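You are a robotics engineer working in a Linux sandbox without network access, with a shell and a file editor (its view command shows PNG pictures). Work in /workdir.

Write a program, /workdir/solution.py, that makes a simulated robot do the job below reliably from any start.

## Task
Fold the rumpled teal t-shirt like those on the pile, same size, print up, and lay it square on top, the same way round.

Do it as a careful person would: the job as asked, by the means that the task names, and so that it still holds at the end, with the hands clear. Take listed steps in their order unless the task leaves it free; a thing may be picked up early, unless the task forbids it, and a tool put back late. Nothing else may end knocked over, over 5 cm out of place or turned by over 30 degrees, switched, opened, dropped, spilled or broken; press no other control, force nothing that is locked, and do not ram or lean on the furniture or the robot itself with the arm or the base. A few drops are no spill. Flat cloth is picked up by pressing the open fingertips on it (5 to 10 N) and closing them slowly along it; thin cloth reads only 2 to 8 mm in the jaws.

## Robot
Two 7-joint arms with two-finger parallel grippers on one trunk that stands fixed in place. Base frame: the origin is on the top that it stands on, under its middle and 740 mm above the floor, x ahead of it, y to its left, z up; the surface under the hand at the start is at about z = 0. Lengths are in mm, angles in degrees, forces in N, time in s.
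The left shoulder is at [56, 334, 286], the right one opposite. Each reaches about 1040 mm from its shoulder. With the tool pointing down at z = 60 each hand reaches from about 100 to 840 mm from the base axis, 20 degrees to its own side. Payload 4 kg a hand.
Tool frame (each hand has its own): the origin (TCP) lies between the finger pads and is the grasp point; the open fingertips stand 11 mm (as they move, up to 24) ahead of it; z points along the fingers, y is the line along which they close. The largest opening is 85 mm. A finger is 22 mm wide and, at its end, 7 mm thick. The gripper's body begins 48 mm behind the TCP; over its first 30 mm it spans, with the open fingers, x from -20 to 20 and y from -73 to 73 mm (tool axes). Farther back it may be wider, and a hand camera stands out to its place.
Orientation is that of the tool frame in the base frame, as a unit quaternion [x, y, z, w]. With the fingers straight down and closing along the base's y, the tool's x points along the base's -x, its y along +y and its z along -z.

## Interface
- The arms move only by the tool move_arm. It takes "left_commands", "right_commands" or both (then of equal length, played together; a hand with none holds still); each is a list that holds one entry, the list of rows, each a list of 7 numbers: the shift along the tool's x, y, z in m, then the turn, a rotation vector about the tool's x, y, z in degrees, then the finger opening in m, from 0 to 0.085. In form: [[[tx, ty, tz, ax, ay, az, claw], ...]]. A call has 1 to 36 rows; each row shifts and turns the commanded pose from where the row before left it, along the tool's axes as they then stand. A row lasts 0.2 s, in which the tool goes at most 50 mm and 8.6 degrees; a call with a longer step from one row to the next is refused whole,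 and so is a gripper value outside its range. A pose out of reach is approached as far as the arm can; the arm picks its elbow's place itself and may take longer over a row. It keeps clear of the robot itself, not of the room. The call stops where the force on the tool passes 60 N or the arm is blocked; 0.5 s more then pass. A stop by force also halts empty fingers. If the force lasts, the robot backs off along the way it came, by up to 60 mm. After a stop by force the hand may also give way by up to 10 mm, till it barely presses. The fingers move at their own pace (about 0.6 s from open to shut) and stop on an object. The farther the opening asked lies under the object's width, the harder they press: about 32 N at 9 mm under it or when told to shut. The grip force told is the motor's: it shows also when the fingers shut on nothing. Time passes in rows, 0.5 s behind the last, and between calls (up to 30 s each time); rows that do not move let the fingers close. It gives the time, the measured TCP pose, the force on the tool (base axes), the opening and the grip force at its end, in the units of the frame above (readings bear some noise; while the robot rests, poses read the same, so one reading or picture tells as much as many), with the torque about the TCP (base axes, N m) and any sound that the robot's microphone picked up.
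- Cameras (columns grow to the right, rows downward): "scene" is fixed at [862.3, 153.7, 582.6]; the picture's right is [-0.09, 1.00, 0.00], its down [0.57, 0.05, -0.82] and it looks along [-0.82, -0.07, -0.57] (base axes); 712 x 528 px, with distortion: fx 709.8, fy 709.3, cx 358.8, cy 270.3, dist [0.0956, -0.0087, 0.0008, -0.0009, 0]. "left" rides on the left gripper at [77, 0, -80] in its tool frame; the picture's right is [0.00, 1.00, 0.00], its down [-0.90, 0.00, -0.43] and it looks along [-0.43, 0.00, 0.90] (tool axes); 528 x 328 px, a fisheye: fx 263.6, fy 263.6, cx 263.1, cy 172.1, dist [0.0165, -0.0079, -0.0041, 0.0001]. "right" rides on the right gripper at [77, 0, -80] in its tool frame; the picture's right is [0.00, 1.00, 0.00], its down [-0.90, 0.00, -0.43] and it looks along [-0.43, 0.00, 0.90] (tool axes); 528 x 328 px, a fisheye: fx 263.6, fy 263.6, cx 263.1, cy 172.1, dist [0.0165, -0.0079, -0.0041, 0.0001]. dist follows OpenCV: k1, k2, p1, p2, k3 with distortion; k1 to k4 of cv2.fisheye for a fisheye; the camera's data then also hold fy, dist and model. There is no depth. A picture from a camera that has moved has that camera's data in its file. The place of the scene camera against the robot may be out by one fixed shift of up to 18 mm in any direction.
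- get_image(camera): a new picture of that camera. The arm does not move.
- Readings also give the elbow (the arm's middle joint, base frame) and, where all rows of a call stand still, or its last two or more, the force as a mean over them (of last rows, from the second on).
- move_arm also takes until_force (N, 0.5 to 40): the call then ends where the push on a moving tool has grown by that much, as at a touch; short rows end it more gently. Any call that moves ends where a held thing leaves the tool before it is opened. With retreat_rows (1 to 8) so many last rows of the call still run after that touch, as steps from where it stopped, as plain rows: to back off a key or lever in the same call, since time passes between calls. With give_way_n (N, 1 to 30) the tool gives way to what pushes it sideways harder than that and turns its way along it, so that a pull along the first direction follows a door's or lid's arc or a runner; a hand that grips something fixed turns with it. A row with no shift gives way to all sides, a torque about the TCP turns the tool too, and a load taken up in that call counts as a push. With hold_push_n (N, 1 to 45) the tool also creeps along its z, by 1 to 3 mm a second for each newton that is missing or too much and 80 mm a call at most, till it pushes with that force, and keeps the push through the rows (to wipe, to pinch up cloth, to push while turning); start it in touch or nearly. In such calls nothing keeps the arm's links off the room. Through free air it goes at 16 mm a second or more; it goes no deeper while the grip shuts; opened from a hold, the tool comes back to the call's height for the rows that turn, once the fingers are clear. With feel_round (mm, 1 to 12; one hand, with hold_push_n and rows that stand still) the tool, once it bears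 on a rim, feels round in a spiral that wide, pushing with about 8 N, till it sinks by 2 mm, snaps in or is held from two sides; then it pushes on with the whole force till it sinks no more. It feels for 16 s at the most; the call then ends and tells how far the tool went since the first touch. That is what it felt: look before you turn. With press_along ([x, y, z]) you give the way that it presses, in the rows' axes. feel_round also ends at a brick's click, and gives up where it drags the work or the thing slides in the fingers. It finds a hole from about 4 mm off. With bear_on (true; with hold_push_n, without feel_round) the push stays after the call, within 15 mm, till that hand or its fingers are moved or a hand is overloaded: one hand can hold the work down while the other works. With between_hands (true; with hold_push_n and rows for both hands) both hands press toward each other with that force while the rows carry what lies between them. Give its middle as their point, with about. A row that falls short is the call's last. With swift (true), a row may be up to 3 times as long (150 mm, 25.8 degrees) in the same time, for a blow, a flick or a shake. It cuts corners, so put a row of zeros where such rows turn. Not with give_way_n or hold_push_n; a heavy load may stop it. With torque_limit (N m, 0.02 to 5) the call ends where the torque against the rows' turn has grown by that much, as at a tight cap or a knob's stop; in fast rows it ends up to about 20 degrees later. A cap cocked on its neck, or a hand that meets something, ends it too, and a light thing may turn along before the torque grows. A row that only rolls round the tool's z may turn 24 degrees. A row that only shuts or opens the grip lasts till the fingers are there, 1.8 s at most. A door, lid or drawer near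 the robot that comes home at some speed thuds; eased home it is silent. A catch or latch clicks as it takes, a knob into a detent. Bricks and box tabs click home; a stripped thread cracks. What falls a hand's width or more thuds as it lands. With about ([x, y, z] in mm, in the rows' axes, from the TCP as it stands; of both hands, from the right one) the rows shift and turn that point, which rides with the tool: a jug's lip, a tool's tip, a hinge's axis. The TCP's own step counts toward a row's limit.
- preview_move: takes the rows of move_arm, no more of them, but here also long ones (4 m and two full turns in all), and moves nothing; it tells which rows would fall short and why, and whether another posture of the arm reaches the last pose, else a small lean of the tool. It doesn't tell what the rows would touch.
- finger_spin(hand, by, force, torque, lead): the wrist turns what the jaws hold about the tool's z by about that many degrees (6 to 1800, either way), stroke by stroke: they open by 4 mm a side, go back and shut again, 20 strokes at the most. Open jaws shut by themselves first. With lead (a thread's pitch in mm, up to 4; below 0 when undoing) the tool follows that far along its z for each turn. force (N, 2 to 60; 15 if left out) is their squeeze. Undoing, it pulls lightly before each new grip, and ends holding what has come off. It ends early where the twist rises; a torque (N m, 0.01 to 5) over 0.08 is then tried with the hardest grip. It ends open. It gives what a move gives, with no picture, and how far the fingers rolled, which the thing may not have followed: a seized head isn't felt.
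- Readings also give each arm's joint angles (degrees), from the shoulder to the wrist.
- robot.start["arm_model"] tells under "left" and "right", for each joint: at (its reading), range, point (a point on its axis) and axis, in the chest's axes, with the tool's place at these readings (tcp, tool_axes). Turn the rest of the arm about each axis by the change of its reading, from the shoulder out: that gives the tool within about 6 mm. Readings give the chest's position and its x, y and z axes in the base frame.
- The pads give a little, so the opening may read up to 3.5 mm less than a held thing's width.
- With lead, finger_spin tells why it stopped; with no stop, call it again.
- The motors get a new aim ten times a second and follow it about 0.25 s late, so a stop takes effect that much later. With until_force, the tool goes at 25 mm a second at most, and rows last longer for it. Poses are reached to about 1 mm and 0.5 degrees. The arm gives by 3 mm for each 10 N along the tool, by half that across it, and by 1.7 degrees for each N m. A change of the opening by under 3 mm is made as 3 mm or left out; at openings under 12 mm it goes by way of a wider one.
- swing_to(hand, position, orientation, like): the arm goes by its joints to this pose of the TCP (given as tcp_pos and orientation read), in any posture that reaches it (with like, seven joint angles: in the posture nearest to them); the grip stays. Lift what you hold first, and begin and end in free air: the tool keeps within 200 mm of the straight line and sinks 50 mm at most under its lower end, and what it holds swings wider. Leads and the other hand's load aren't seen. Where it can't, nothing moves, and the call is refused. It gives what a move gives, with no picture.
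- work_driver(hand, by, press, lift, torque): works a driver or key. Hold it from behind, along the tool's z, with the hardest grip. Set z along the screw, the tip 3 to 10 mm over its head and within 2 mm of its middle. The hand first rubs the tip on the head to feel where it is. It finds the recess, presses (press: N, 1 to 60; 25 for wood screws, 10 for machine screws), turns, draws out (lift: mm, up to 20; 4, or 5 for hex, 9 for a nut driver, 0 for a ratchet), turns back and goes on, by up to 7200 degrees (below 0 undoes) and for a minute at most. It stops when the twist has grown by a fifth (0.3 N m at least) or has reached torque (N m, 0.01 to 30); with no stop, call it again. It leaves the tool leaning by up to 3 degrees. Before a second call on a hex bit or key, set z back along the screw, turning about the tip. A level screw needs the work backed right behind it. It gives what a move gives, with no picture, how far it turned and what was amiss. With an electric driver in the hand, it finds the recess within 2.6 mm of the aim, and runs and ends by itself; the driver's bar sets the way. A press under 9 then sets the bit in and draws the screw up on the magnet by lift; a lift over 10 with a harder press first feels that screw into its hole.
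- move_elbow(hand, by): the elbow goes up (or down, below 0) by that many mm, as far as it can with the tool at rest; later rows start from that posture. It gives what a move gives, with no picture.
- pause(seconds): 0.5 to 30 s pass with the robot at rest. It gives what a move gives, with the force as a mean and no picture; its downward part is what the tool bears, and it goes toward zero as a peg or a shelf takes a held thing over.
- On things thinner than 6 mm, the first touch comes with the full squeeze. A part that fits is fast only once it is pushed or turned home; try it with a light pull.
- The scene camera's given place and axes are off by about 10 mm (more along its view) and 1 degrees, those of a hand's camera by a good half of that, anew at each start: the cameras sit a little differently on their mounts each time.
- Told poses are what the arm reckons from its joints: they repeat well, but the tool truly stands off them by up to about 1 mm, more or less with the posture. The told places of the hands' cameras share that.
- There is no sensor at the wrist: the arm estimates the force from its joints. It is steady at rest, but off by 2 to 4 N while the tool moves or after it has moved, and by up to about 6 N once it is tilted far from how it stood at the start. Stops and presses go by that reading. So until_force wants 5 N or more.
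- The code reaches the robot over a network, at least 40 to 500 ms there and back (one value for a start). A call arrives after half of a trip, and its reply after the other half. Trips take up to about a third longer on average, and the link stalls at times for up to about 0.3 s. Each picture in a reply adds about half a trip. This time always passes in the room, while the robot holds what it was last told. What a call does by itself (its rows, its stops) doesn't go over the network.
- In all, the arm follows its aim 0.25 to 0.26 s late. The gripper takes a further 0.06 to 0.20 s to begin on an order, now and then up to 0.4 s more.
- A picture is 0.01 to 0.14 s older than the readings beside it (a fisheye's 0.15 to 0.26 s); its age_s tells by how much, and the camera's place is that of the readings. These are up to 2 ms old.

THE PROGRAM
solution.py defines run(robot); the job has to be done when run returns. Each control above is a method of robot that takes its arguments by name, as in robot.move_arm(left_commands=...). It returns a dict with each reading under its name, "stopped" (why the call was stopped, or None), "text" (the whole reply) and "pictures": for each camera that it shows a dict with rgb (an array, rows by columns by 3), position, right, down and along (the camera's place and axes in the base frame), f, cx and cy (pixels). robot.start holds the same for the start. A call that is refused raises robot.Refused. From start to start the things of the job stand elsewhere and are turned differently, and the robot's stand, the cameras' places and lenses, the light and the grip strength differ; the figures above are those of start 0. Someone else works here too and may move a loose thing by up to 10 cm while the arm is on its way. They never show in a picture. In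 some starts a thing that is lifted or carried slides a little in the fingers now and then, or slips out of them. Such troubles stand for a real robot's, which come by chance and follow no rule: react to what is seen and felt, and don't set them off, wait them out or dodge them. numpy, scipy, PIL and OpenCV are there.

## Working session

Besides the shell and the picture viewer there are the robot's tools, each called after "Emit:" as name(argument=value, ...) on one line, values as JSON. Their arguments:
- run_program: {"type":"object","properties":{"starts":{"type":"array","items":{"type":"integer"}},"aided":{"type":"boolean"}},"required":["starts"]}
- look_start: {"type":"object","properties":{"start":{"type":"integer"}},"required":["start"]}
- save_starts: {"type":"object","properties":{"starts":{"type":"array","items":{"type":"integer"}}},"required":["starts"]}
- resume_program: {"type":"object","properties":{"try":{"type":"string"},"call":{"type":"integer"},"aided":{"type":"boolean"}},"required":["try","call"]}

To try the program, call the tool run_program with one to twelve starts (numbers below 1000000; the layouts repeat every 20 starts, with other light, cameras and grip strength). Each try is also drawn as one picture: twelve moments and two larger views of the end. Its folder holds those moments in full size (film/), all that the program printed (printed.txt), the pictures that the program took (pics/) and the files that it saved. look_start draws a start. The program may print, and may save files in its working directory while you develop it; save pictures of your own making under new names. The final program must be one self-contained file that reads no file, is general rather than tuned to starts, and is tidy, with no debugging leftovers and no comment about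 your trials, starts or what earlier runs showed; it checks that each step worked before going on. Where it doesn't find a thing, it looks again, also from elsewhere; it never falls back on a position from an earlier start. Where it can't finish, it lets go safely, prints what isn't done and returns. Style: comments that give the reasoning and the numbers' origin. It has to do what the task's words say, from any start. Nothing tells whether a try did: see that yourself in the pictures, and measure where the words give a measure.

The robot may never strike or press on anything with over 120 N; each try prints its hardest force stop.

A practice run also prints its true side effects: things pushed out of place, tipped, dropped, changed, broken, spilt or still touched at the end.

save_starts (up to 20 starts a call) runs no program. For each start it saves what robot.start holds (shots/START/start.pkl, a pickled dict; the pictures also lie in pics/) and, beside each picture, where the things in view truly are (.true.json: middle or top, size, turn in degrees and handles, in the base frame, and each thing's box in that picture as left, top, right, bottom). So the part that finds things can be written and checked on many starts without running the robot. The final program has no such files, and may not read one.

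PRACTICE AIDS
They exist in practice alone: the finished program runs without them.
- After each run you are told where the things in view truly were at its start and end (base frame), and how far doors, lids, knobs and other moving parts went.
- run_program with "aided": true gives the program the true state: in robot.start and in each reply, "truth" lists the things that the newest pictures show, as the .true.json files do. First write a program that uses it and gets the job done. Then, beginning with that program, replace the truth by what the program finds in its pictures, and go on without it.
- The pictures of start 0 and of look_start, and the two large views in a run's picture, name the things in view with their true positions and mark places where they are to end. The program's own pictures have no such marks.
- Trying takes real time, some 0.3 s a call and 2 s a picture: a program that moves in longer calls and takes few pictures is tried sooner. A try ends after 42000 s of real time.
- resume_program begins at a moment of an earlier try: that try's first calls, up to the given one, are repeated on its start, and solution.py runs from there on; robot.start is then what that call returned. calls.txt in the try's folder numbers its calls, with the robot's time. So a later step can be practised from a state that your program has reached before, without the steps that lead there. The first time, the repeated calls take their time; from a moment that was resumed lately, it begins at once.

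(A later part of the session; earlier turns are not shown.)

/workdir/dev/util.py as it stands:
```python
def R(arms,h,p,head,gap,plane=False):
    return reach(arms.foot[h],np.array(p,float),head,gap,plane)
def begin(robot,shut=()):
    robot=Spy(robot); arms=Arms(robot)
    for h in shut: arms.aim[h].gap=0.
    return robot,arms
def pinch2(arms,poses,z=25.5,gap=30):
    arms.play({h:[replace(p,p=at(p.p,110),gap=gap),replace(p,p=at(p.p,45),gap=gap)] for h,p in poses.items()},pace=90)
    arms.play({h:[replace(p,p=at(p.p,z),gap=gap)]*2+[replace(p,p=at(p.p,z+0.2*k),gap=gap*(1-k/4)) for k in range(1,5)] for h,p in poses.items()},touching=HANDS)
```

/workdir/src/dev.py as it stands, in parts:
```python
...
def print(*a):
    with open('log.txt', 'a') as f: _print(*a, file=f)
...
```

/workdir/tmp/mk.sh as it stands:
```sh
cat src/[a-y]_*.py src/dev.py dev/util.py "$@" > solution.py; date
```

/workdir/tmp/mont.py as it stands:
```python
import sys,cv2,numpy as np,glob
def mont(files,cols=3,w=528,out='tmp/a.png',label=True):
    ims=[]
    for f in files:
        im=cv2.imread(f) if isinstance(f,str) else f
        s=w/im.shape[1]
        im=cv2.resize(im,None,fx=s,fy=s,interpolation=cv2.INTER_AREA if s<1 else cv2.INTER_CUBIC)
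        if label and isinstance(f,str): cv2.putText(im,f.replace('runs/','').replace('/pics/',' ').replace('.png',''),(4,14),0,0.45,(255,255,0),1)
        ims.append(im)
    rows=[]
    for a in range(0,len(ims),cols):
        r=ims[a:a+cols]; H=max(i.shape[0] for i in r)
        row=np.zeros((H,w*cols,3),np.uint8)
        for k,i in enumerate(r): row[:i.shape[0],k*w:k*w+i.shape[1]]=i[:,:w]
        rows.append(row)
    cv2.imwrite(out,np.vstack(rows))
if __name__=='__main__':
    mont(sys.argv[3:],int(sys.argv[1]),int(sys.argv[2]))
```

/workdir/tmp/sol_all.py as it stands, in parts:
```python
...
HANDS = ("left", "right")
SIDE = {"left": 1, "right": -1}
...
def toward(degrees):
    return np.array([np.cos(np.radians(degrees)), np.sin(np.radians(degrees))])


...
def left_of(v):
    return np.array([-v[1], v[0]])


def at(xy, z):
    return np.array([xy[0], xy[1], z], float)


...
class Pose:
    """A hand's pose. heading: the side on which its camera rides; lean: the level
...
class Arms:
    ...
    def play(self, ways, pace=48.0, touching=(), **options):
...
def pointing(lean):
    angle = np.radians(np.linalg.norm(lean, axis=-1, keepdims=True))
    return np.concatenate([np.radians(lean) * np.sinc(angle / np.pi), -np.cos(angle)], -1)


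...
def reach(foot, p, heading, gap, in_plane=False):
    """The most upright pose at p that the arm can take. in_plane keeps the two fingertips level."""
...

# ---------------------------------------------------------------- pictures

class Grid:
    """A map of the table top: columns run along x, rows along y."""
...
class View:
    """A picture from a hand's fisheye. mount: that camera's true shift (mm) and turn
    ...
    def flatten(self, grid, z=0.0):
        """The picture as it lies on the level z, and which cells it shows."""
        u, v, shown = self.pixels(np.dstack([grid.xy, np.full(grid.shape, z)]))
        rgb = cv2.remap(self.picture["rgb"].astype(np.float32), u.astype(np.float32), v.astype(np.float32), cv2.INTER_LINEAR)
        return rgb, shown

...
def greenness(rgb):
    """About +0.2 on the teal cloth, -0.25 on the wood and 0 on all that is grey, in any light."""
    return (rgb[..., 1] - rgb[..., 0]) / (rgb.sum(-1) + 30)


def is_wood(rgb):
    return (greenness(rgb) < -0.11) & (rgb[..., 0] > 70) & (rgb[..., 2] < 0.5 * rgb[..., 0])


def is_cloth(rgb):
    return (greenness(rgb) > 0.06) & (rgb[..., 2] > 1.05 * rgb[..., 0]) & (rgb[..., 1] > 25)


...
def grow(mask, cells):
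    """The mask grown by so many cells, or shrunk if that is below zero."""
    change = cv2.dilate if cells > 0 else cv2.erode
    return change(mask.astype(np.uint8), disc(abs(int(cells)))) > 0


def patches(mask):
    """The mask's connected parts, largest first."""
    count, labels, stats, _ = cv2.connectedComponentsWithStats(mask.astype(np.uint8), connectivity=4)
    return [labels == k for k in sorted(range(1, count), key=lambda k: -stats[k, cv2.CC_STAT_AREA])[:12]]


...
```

View /workdir/tmp/b.png

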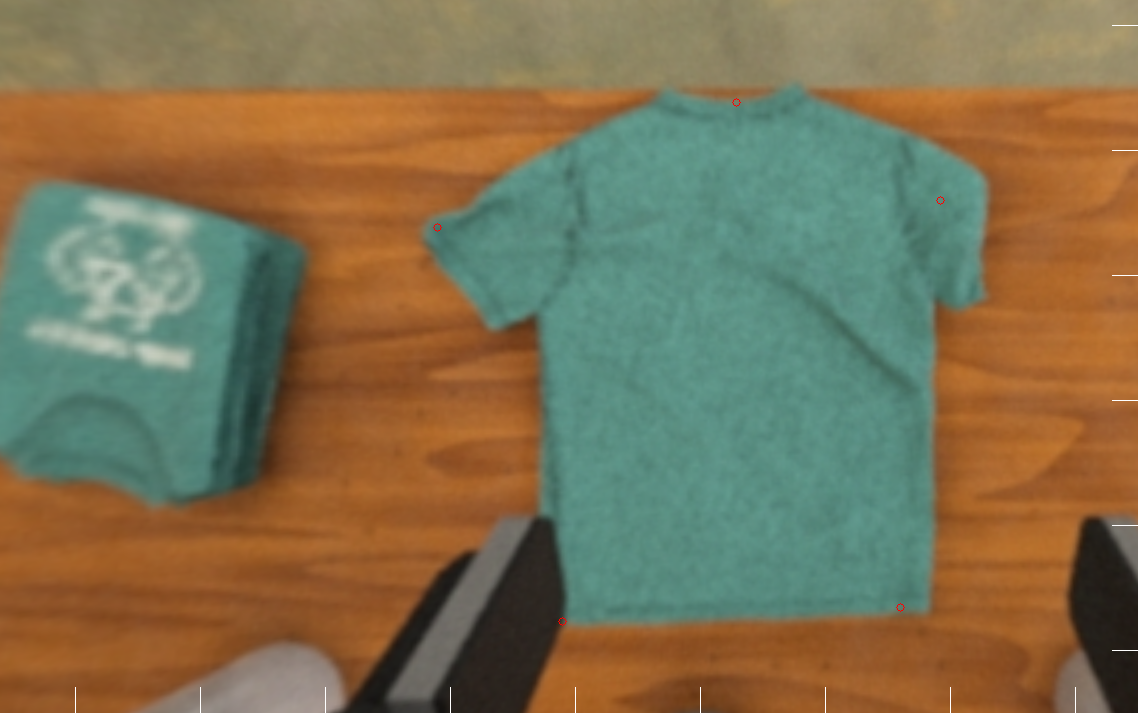

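```bash
cd /workdir; python3 -c "
import pickle; print(pickle.load(open('tmp/mounts.pkl','rb'))[0]['mounts'])"; cat > dev/e7.py <<'EOF'
MOUNT={'left':np.array([-0.22,-9.11,3.89,-0.35,0.14,-0.16]),'right':np.array([-0.5,0.48,-6.66,-0.19,-0.13,-0.65])}
G=Grid((50,-350),(620,560),1.5)
def tip(arms,h,p,head,gap,plane=True,lean=None):
    q=reach(arms.foot[h],np.array(p,float)+[0,0,24],head,gap,plane)
    if lean is not None: q.lean=np.array(lean,float)
    a=np.radians(np.linalg.norm(q.lean))
    q.p=np.array(p,float)-24.3*pointing(q.lean)+[0,0,11*np.sin(a)]
    return q
def look(robot,arms,name,c=(330,-30)):
    arms.play({h:[Pose(np.array([c[0]-10,c[1]+SIDE[h]*170,400.]),-SIDE[h]*45,toward(-SIDE[h]*70)*20,85)] for h in HANDS},pace=90)
    arms.play({h:[arms.aim[h]] for h in HANDS})
    ims=[];m=np.ones(G.shape,bool);c_=np.zeros(G.shape,bool)
    for h in HANDS:
        rgb,sh=View(h,robot.get_image(camera=h)['pictures'][h],MOUNT[h]).flatten(G,3)
        ims.append(np.swapaxes(rgb,0,1)[::-1,::-1,::-1].astype(np.uint8))
        m&=~(sh&(greenness(rgb)<-0.04)&grow(is_wood(rgb),3)); c_|=sh&grow(is_cloth(rgb),2)
    robot.get_image(camera='scene')
    m=ndimage.binary_fill_holes(m&c_&(G.xy[...,1]<285))
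    cv2.imwrite(name+'.png',np.vstack(ims))
    ps=patches(m)
    if not ps: return None
    pts=G.xy[ps[0]]; print(name,cv2.minAreaRect(pts.astype(np.float32)))
    return pts
def take(arms,spec,gap,z=-0.5):
    """spec: hand -> (inner point, outward direction, heading, lean)"""
    def P(h,s,zz,g):
        p,out,head,lean=spec[h]; return tip(arms,h,at(np.array(p)+np.array(out)*s,zz),head,g,True,lean)
    arms.play({h:[P(h,gap/2,120,gap),P(h,gap/2,30,gap)] for h in spec},pace=90)
    arms.play({h:[P(h,gap/2,8,gap),P(h,gap/2,z-0.7,gap),P(h,gap/2,z-0.7,gap)]+[P(h,gap/2*(1-k/4),z,gap*(1-k/4)) for k in range(1,5)]+[P(h,0,z,0)] for h in spec},touching=HANDS)
def drop(arms,hands,gap=22):
    arms.play({h:[replace(arms.aim[h],gap=gap),replace(arms.aim[h],gap=gap,p=arms.aim[h].p+[0,0,25]),replace(arms.aim[h],gap=gap,p=arms.aim[h].p+[0,0,115])] for h in hands})
def fold(arms,spec,d,zend,leans=None):
    W={h:[] for h in spec}
    for k,a in enumerate(np.radians(np.arange(15,181,15))):
        for h,(p,out,head,lean) in spec.items():
            xy=np.array(p)-np.array(out)*d[h]*(1-np.cos(a))
            W[h].append(tip(arms,h,at(xy,0.75*d[h]*np.sin(a)+zend*min(1,a/1.2)),head,0,True,lean if leans is None else leans[h](a/np.pi)))
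    arms.play(W)
def run(robot):
    robot,arms=begin(robot)
    pts=look(robot,arms,'v0')
    mid=-29; half=90
    spec={'left':((425,185),(0,1),0,None),'right':((143,126-24),(0,1),0,None)}
    take(arms,spec,32); 
    for h in HANDS: robot.get_image(camera=h)
    fold(arms,spec,{h:spec[h][0][1]-(mid+half) for h in spec},12); robot.get_image(camera='scene'); drop(arms,HANDS)
    pts=look(robot,arms,'v1')
    y=pts[abs(pts[:,0]-150)<8,1].min(); ys=pts[abs(pts[:,0]-445)<8,1].min(); x0=pts[abs(pts[:,1]+150)<8,0].min()
    spec={'left':((445,ys+24),(0,-1),0,None),'right':((x0+15,y+24),(0,-1),0,None)}
    take(arms,spec,32)
    fold(arms,spec,{h:(mid-half)-spec[h][0][1] for h in spec},14); drop(arms,HANDS)
    pts=look(robot,arms,'v2')
    x0=pts[abs(pts[:,1]-mid)<50,0].min(); x1=pts[:,0].max(); q=pts[abs(pts[:,0]-x0-20)<8,1]
    spec={'left':((x0+16,q.max()-26),(0,1),0,(-20,0)),'right':((x0+16,q.min()+26),(0,-1),0,(-20,0))}
    take(arms,spec,36,z=1.5)
    for h in HANDS: robot.get_image(camera=h)
    xf=x1-224
    spec={h:(s[0],(-1,0),0,None) for h,s in spec.items()}
    fold(arms,spec,{h:xf-x0-16 for h in spec},22,{h:(lambda s:(-20+50*s,0)) for h in spec}); robot.get_image(camera='scene'); drop(arms,HANDS)
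    pts=look(robot,arms,'v3')
    x0=pts[abs(pts[:,1]-mid)<50,0].min(); q=pts[abs(pts[:,0]-x0-25)<8,1]; m=(q.max()+q.min())/2
    spec={'left':((x0+38,m+65),(-1,0),-90,(0,-22)),'right':((x0+38,m-65),(-1,0),90,(0,22))}
    take(arms,spec,50,z=5)
    for h in HANDS: robot.get_image(camera=h)
    c=np.array([341,417.]); u=toward(-13); n=left_of(u)
    def pair(p,z,ang,lean=22):
        n=toward(ang)
        return {'left':tip(arms,'left',at(p+n*65,z),ang-180,0,True,-n*lean),'right':tip(arms,'right',at(p-n*65,z),ang,0,True,n*lean)}
    keys=[pair(np.array([x0+75,m]),90,90),pair(np.array([x0+160,m]),270,90)]
    arms.play({h:[k[h] for k in keys] for h in HANDS}); robot.get_image(camera='scene')
    keys=[pair(np.array([260,m]),260,90),pair(np.array([300,m]),215,90),pair(np.array([400,m]),110,90),pair(np.array([490,m]),12,90)]
    arms.play({h:[k[h] for k in keys] for h in HANDS}); robot.get_image(camera='scene'); drop(arms,HANDS,35)
    pts=look(robot,arms,'v4')
EOF
bash tmp/mk.sh dev/e7.py; tail -1 runs/009_start0/calls.txt
```

```text
{'left': array([-0.22223321, -9.11398001,  3.89383015, -0.34773573,  0.1369525 ,
       -0.16222265]), 'right': array([-0.5016624 ,  0.48219541, -6.65928143, -0.18974977, -0.13097289,
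       -0.65499189])}
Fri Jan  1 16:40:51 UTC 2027
31 74.6 s get_image
```

Emit:
resume_program(try="009_start0", call=29, aided=true)

```text
start 0: the program ran to its end; ended at 152 s after 52 calls; force stops 0; side effects: none; picture: runs/010_start0/film.png
truly, at the start (base frame, mm): toddler t-shirt middle [400.0, 119.0, 26.0], its own corners (two of the hem, then the upper outer ends) [[383.0, 126.0, 1.0], [413.0, 67.0, 1.0], [432.0, 29.0, 5.0], [339.0, 196.0, 1.0]], the middle of its top edge [393.0, 4.0, 1.0], 24% lying open; folded toddler t-shirt middle [341.0, 417.0, 52.0], turned 77.0 degrees; folded toddler t-shirt middle [332.0, 427.0, 31.0], turned 78.0 degrees; folded toddler t-shirt middle [337.0, 419.0, 10.0], turned 76.0 degrees
truly, at the end (base frame, mm): toddler t-shirt middle [343.0, -32.0, 8.0], its own corners (two of the hem, then the upper outer ends) [[133.0, -88.0, 10.0], [117.0, 10.0, 8.0], [433.0, -70.0, 16.0], [466.0, -58.0, 23.0]], the middle of its top edge [540.0, -29.0, 2.0], 50% lying open; folded toddler t-shirt middle [341.0, 417.0, 52.0], turned 77.0 degrees
```

```bash
cd /workdir; d=$(ls -d runs/* | tail -1); grep -v "image" $d/log.txt | cut -c1-330; python3 tmp/mont.py 3 607 $d/v[1-4].png; cp tmp/a.png tmp/b.png; python3 tmp/mont.py 4 480 $(ls $d/pics/*.png | grep -v 000_ | tail -n +5)
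```

```text
  #1 move_arm t=76.8 real=156 | l [319,140,400] F[3,0,-1] w85.1/0 q[19,-10,-2,102,-16,76,26] | r [321,-201,401] F[-2,0,2] w85.1/0 q[80,-24,44,104,6,76,9]
  #2 move_arm t=77.8 real=157 | l [320,140,400] F[3,0,-1] w85.1/0 q[19,-10,-2,102,-16,76,26] | r [321,-201,401] F[-2,0,2] w85.1/0 q[80,-24,44,104,6,76,9]
v0 ((337.0823059082031, -10.135879516601562), (429.95465087890625, 448.0074768066406), 1.925183892250061)
  #6 move_arm t=81.6 real=162 | l [426,202,54] F[1,0,-1] w31.7/0 q[22,34,3,117,-4,30,-16] | r [143,118,53] F[-1,0,1] w31.7/0 q[90,40,16,104,-16,39,-65]
  #7 move_arm t=84.0 real=184 | l [426,185,26] F[1,2,5] w3.5/7 q[23,37,3,118,-4,25,-17] | r [143,103,26] F[-1,3,6] w2.4/31 q[88,41,14,108,-18,32,-63]
  #10 move_arm t=88.1 real=240 | l [425,-64,37] F[2,0,0] w3.5/7 q[50,48,4,87,-4,45,-44] | r [143,19,36] F[-1,1,1] w2.4/32 q[86,34,13,123,-17,24,-59]
  #12 move_arm t=90.6 real=267 | l [426,-64,153] F[1,0,-2] w21.6/0 q[50,38,5,81,-3,60,-44] | r [143,19,151] F[-2,2,1] w22.4/0 q[92,19,20,117,-9,45,-67]
  #13 move_arm t=93.0 real=268 | l [320,140,400] F[1,0,-2] w84.8/0 q[34,-10,9,102,-13,75,22] | r [321,-200,400] F[-3,2,2] w85.1/0 q[91,-29,47,104,12,78,0]
  #14 move_arm t=94.0 real=269 | l [320,139,400] F[1,0,-2] w84.8/0 q[34,-10,9,102,-13,75,22] | r [321,-200,400] F[-3,2,2] w85.1/0 q[91,-29,47,104,12,78,0]
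v1 ((330.5500183105469, -81.64794921875), (287.2384033203125, 446.65411376953125), 88.13737487792969)
  #18 move_arm t=99.1 real=275 | l [444,-221,55] F[1,0,-1] w32.0/0 q[57,63,7,47,-7,70,-52] | r [152,-176,57] F[-2,0,3] w32.3/0 q[47,31,16,140,-36,37,2]
  #19 move_arm t=101.5 real=296 | l [446,-206,28] F[0,-1,4] w3.2/32 q[57,63,7,53,-6,64,-51] | r [152,-162,27] F[-2,-2,7] w2.4/20 q[47,36,11,141,-43,29,5]
  #20 move_arm t=104.7 real=351 | l [445,-34,40] F[1,1,1] w3.2/32 q[47,47,6,89,-5,44,-39] | r [144,-78,38] F[-1,1,2] w2.4/19 q[84,29,16,140,-34,14,-36]
  #21 move_arm t=106.6 real=378 | l [445,-33,154] F[2,0,-2] w22.1/0 q[47,37,6,83,-4,60,-40] | r [144,-77,153] F[-1,0,1] w22.4/0 q[105,9,39,132,-9,41,-60]
  #22 move_arm t=108.8 real=382 | l [320,140,401] F[1,0,-2] w85.1/0 q[36,-10,11,102,-13,75,22] | r [320,-198,401] F[-3,0,0] w85.1/0 q[107,-38,46,104,24,83,-17]
  #23 move_arm t=109.8 real=383 | l [321,139,400] F[1,0,-2] w85.1/0 q[36,-10,12,102,-13,75,22] | r [320,-198,401] F[-3,0,0] w85.1/0 q[107,-37,46,104,24,83,-17]
v2 ((332.75, -28.25), (187.5, 442.5), 90.0)
  #27 move_arm t=117.7 real=391 | l [140,57,56] F[1,0,0] w35.5/0 q[52,32,-5,128,-26,34,-33] | r [139,-113,98] F[-1,0,2] w36.0/0 q[176,-59,93,136,50,56,-116] right hand out of reach, approached as far as the arm can: row 5 (row 5: joint 1 at its end (1 is at the shoulder); short by 41.0 mm and 0.0 degrees)
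  #28 move_arm t=118.7 real=393 | l [139,57,45] F[1,0,0] w36.0/0 q[52,34,-5,128,-26,32,-32] | r [140,-113,96] F[-2,0,2] w36.0/0 q[175,-60,92,136,51,57,-118] right hand out of reach, approached as far as the arm can: row 1 (row 1: joint 1 at its end (1 is at the shoulder); short by 29.0 mm and 0.0 degrees)
  #31 move_arm t=120.9 real=399 | l [144,40,71] F[1,1,-2] w0.0/26 q[58,29,-2,126,-23,35,-39] | r [140,-113,94] F[-3,0,2] w0.0/24 q[175,-60,92,136,51,56,-118] right hand out of reach, approached as far as the arm can: row 1 (row 1: joint 1 at its end (1 is at the shoulder); short by 32.0 mm and 4.0 degrees)
  #33 move_arm t=123.3 real=401 | l [144,40,186] F[2,0,-1] w22.1/0 q[60,14,1,118,-17,57,-49] | r [139,-113,210] F[-2,1,2] w22.1/0 q[168,-53,72,126,32,72,-112]
  #34 move_arm t=126.0 real=403 | l [320,139,400] F[1,0,-2] w85.1/0 q[70,-14,36,102,-3,73,11] | r [321,-200,399] F[-4,-1,2] w85.1/0 q[149,-62,28,104,47,114,-60]
  #35 move_arm t=127.0 real=404 | l [320,139,400] F[1,0,-2] w85.1/0 q[70,-14,36,102,-3,73,11] | r [321,-200,399] F[-4,-1,2] w85.1/0 q[149,-62,28,104,47,114,-60]
v3 ((332.75, -27.5), (186.0, 442.5), 90.0)
  #39 move_arm t=134.8 real=412 | l [130,46,147] F[0,0,-2] w49.6/0 q[-44,-24,-86,145,-69,42,102] | r [171,-121,202] F[-2,0,2] w50.4/0 q[175,-68,35,145,52,90,-74] right hand out of reach, approached as far as the arm can: row 4 (row 4: joint 1, 4 at its end (1 is at the shoulder); short by 72.0 mm and 10.0 degrees)
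  #40 move_arm t=135.7 real=413 | l [130,46,148] F[0,0,-2] w49.6/0 q[-44,-24,-86,145,-69,42,102] | r [171,-121,202] F[-2,0,2] w50.4/0 q[175,-69,35,145,52,90,-74] left hand out of reach, approached as far as the arm can: row 1 (row 1: joint 4 at its end (1 is at the shoulder); short by 29.0 mm and 0.0 degrees) right hand out of r
  #43 move_arm t=138.1 real=416 | l [160,47,132] F[1,0,-1] w0.0/23 q[-60,-30,-92,145,-75,50,115] | r [171,-122,202] F[-2,0,2] w0.0/26 q[175,-69,35,145,52,90,-74] right hand out of reach, approached as far as the arm can: row 1 (row 1: joint 1, 4 at its end (1 is at the shoulder); short by 45.0 mm and 5.0 degrees)
  #45 move_arm t=142.6 real=431 | l [490,48,39] F[1,0,-1] w0.0/23 q[-128,-57,-124,102,-79,68,130] | r [490,-100,40] F[-2,-1,2] w0.0/25 q[154,-101,72,108,91,88,10]
  #47 move_arm t=145.8 real=456 | l [490,47,154] F[1,-1,-3] w34.7/0 q[-124,-47,-116,97,-67,76,118] | r [490,-100,154] F[-3,-1,2] w34.7/0 q[156,-89,64,103,79,94,8]
  #48 move_arm t=148.6 real=458 | l [318,139,400] F[1,0,-2] w85.1/0 q[-70,-28,-52,101,-42,96,62] | r [321,-200,401] F[-3,-1,1] w85.1/0 q[129,-51,40,104,38,97,-39]
  #49 move_arm t=150.4 real=459 | l [318,139,400] F[1,-1,-2] w85.1/0 q[-70,-28,-52,101,-42,96,62] | r [321,-199,402] F[-2,-1,2] w85.1/0 q[129,-51,40,104,38,97,-39]
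v4 ((332.75, -27.5), (189.0, 442.5), 90.0)
```

```bash
cd /workdir; ls; wc -l src/*.py dev/*.py; cat src/a_head.py src/b_arms.py src/b_reach.py
```

```text
dev
pics
runs
shots
solution.py
src
start0
tmp
   41 src/a_head.py
   89 src/b_arms.py
   38 src/b_reach.py
  156 src/c_views.py
   38 src/dev.py
   16 dev/e1.py
   25 dev/e2.py
   16 dev/e3.py
   13 dev/e4.py
   10 dev/e5.py
   17 dev/e6.py
   73 dev/e7.py
   82 dev/lib0.py
    9 dev/util.py
  623 total
"""Fold a rumpled t-shirt like those on the pile and lay it on top of them."""
import itertools
from dataclasses import dataclass, replace

import cv2
import numpy as np
from scipy import ndimage, optimize, spatial
from scipy.spatial.transform import Rotation

HANDS = ("left", "right")
SIDE = {"left": 1, "right": -1}
OTHER = {"left": "right", "right": "left"}


class Trouble(Exception):
    """A step did not come off."""


def unit(v):
    v = np.asarray(v, float)
    return v / max(np.linalg.norm(v), 1e-9)


def toward(degrees):
    return np.array([np.cos(np.radians(degrees)), np.sin(np.radians(degrees))])


def bearing(v):
    return np.degrees(np.arctan2(v[1], v[0]))


def wrap(degrees, period=360.0):
    return (degrees + period / 2) % period - period / 2


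def left_of(v):
    return np.array([-v[1], v[0]])


def at(xy, z):
    return np.array([xy[0], xy[1], z], float)


# ---------------------------------------------------------------- the arms

@dataclass
class Pose:
    """A hand's pose. heading: the side on which its camera rides; lean: the level
    direction in which the fingers point, as long as their angle from the plumb line."""
    p: np.ndarray
    heading: float
    lean: np.ndarray
    gap: float

    def axes(self):
        upright = Rotation.from_euler("z", self.heading, degrees=True).as_matrix() * [1, -1, -1]
        tip = Rotation.from_rotvec([self.lean[1], -self.lean[0], 0], degrees=True)
        return tip.as_matrix() @ upright

    def blend(self, other, s):
        return Pose(self.p + (other.p - self.p) * s, self.heading + (other.heading - self.heading) * s,
                    self.lean + (other.lean - self.lean) * s, self.gap + (other.gap - self.gap) * s)


class Arms:
    def __init__(self, robot):
        self.robot = robot
        self.now = robot.start
        self.foot = {h: np.array(robot.start["arm_model"][h]["point"][0][:2]) for h in HANDS}
        self.aim = {}
        for h in HANDS:
            self.sync(h, self.now[h + "_gripper_width"])

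    def azimuth(self, h, p):
        return bearing(np.asarray(p)[:2] - self.foot[h])

    def sync(self, h, gap=None):
        axes = Rotation.from_quat(self.now[h + "_orientation"]).as_matrix()
        lean = unit(axes[:2, 2]) * np.degrees(np.arccos(np.clip(-axes[2, 2], -1, 1)))
        upright = Rotation.from_rotvec([-lean[1], lean[0], 0], degrees=True).as_matrix() @ axes
        p = np.array(self.now[h + "_tcp_pos"], float)
        near = self.aim[h].heading if h in self.aim else self.azimuth(h, p)
        heading = near + wrap(bearing(upright[:, 0]) - near)
        self.aim[h] = Pose(p, heading, lean, min(85.0, self.aim[h].gap if gap is None else gap))

    def rows(self, ways, pace, turn):
        poses = {h: [self.aim[h]] for h in ways}
        for keys in zip(*ways.values()):
            count = 1
            for h, key in zip(ways, keys):
                last = poses[h][-1]
                swing = np.hypot(key.heading - last.heading, np.linalg.norm(key.lean - last.lean))
                count = max(count, np.linalg.norm(key.p - last.p) / pace, swing / turn)
            count = int(np.ceil(count - 1e-6))
            for h, key in zip(ways, keys):
                last = poses[h][-1]
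                poses[h] += [last.blend(key, (i + 1) / count) for i in range(count)]
        rows = {}
        for h, chain in poses.items():
            rows[h] = []
            for a, b in zip(chain, chain[1:]):
                back = a.axes().T
                spin = Rotation.from_matrix(back @ b.axes()).as_rotvec(degrees=True)
                rows[h].append([float(v) for v in (*(back @ (b.p - a.p) / 1000), *spin, np.clip(b.gap, 0, 85) / 1000)])
        return rows, poses

    def play(self, ways, pace=48.0, touching=(), **options):
        swift = pace > 50
        rows, poses = self.rows(ways, pace, 16.0 if swift else 8.0)
        if swift:
            options["swift"] = True
        total = len(next(iter(rows.values())))
        for first in range(0, total, 36):
            self.now = self.robot.move_arm(**{h + "_commands": [r[first:first + 36]] for h, r in rows.items()}, **options)
            short = self.now["stopped"] or "out of reach" in self.now["text"]
            for h in ways:
                self.aim[h] = poses[h][min(first + 36, total)]
                if short or h not in touching:
                    self.sync(h)
            if short:
                return False
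        return True

    def swing(self, h, pose):
        az = self.azimuth(h, pose.p)
        like = [-SIDE[h] * az, 15, 0, 90, 0, 60, float(np.clip(-SIDE[h] * (pose.heading - az), -150, 150))]
        self.now = self.robot.swing_to(hand=h, position=pose.p.tolist(), like=[float(q) for q in like],
                                       orientation=Rotation.from_matrix(pose.axes()).as_quat().tolist())
        self.aim[h] = replace(pose, gap=self.aim[h].gap)
        self.sync(h)


# ---------------------------------------------------------------- reach

# From the arm model: shoulder height, upper arm, forearm, and wrist to TCP.
SHOULDER_Z, UPPER_ARM, FOREARM, HAND = 286.0, 421.0, 314.0, 310.0


def pointing(lean):
    angle = np.radians(np.linalg.norm(lean, axis=-1, keepdims=True))
    return np.concatenate([np.radians(lean) * np.sinc(angle / np.pi), -np.cos(angle)], -1)


def posture(foot, p, lean):
    """Elbow and wrist for a TCP at p, with the elbow up, and by how much (mm or
    degrees) that overtaxes the arm. Takes arrays."""
    shoulder, fingers = at(foot, SHOULDER_Z), pointing(lean)
    wrist = p - HAND * fingers
    span = wrist - shoulder
    length = np.linalg.norm(span, axis=-1, keepdims=True)
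    radius = np.linalg.norm(span[..., :2], axis=-1, keepdims=True) + 1e-6
    ahead = np.clip((length ** 2 + UPPER_ARM ** 2 - FOREARM ** 2) / (2 * length), 0, UPPER_ARM)
    up = np.concatenate([-span[..., :2] / radius * span[..., 2:], radius], -1) / length
    elbow = shoulder + span / length * ahead + up * np.sqrt(UPPER_ARM ** 2 - ahead ** 2)
    bend = np.degrees(np.arccos(np.clip(((wrist - elbow) * fingers).sum(-1) / FOREARM, -1, 1)))
    # The elbow's range gives 244 to 735 mm, the wrist bends 117 degrees; all with a margin.
    over = np.maximum.reduce([258 - length[..., 0], length[..., 0] - 716, 3 * (bend - 110), 130 - radius[..., 0]])
    return elbow, wrist, np.maximum(over, 0)


def reach(foot, p, heading, gap, in_plane=False):
    """The most upright pose at p that the arm can take. in_plane keeps the two fingertips level."""
    if in_plane:
        leans = np.arange(-40, 41, 2.0)[:, None] * toward(heading)
    else:
        leans = np.arange(-40, 76, 2.0)[:, None] * unit(p[:2] - foot)
    over = posture(foot, p, leans)[2]
    return Pose(np.array(p, float), heading, leans[np.argmin(np.linalg.norm(leans, axis=1) + 10 * over)], gap)
```

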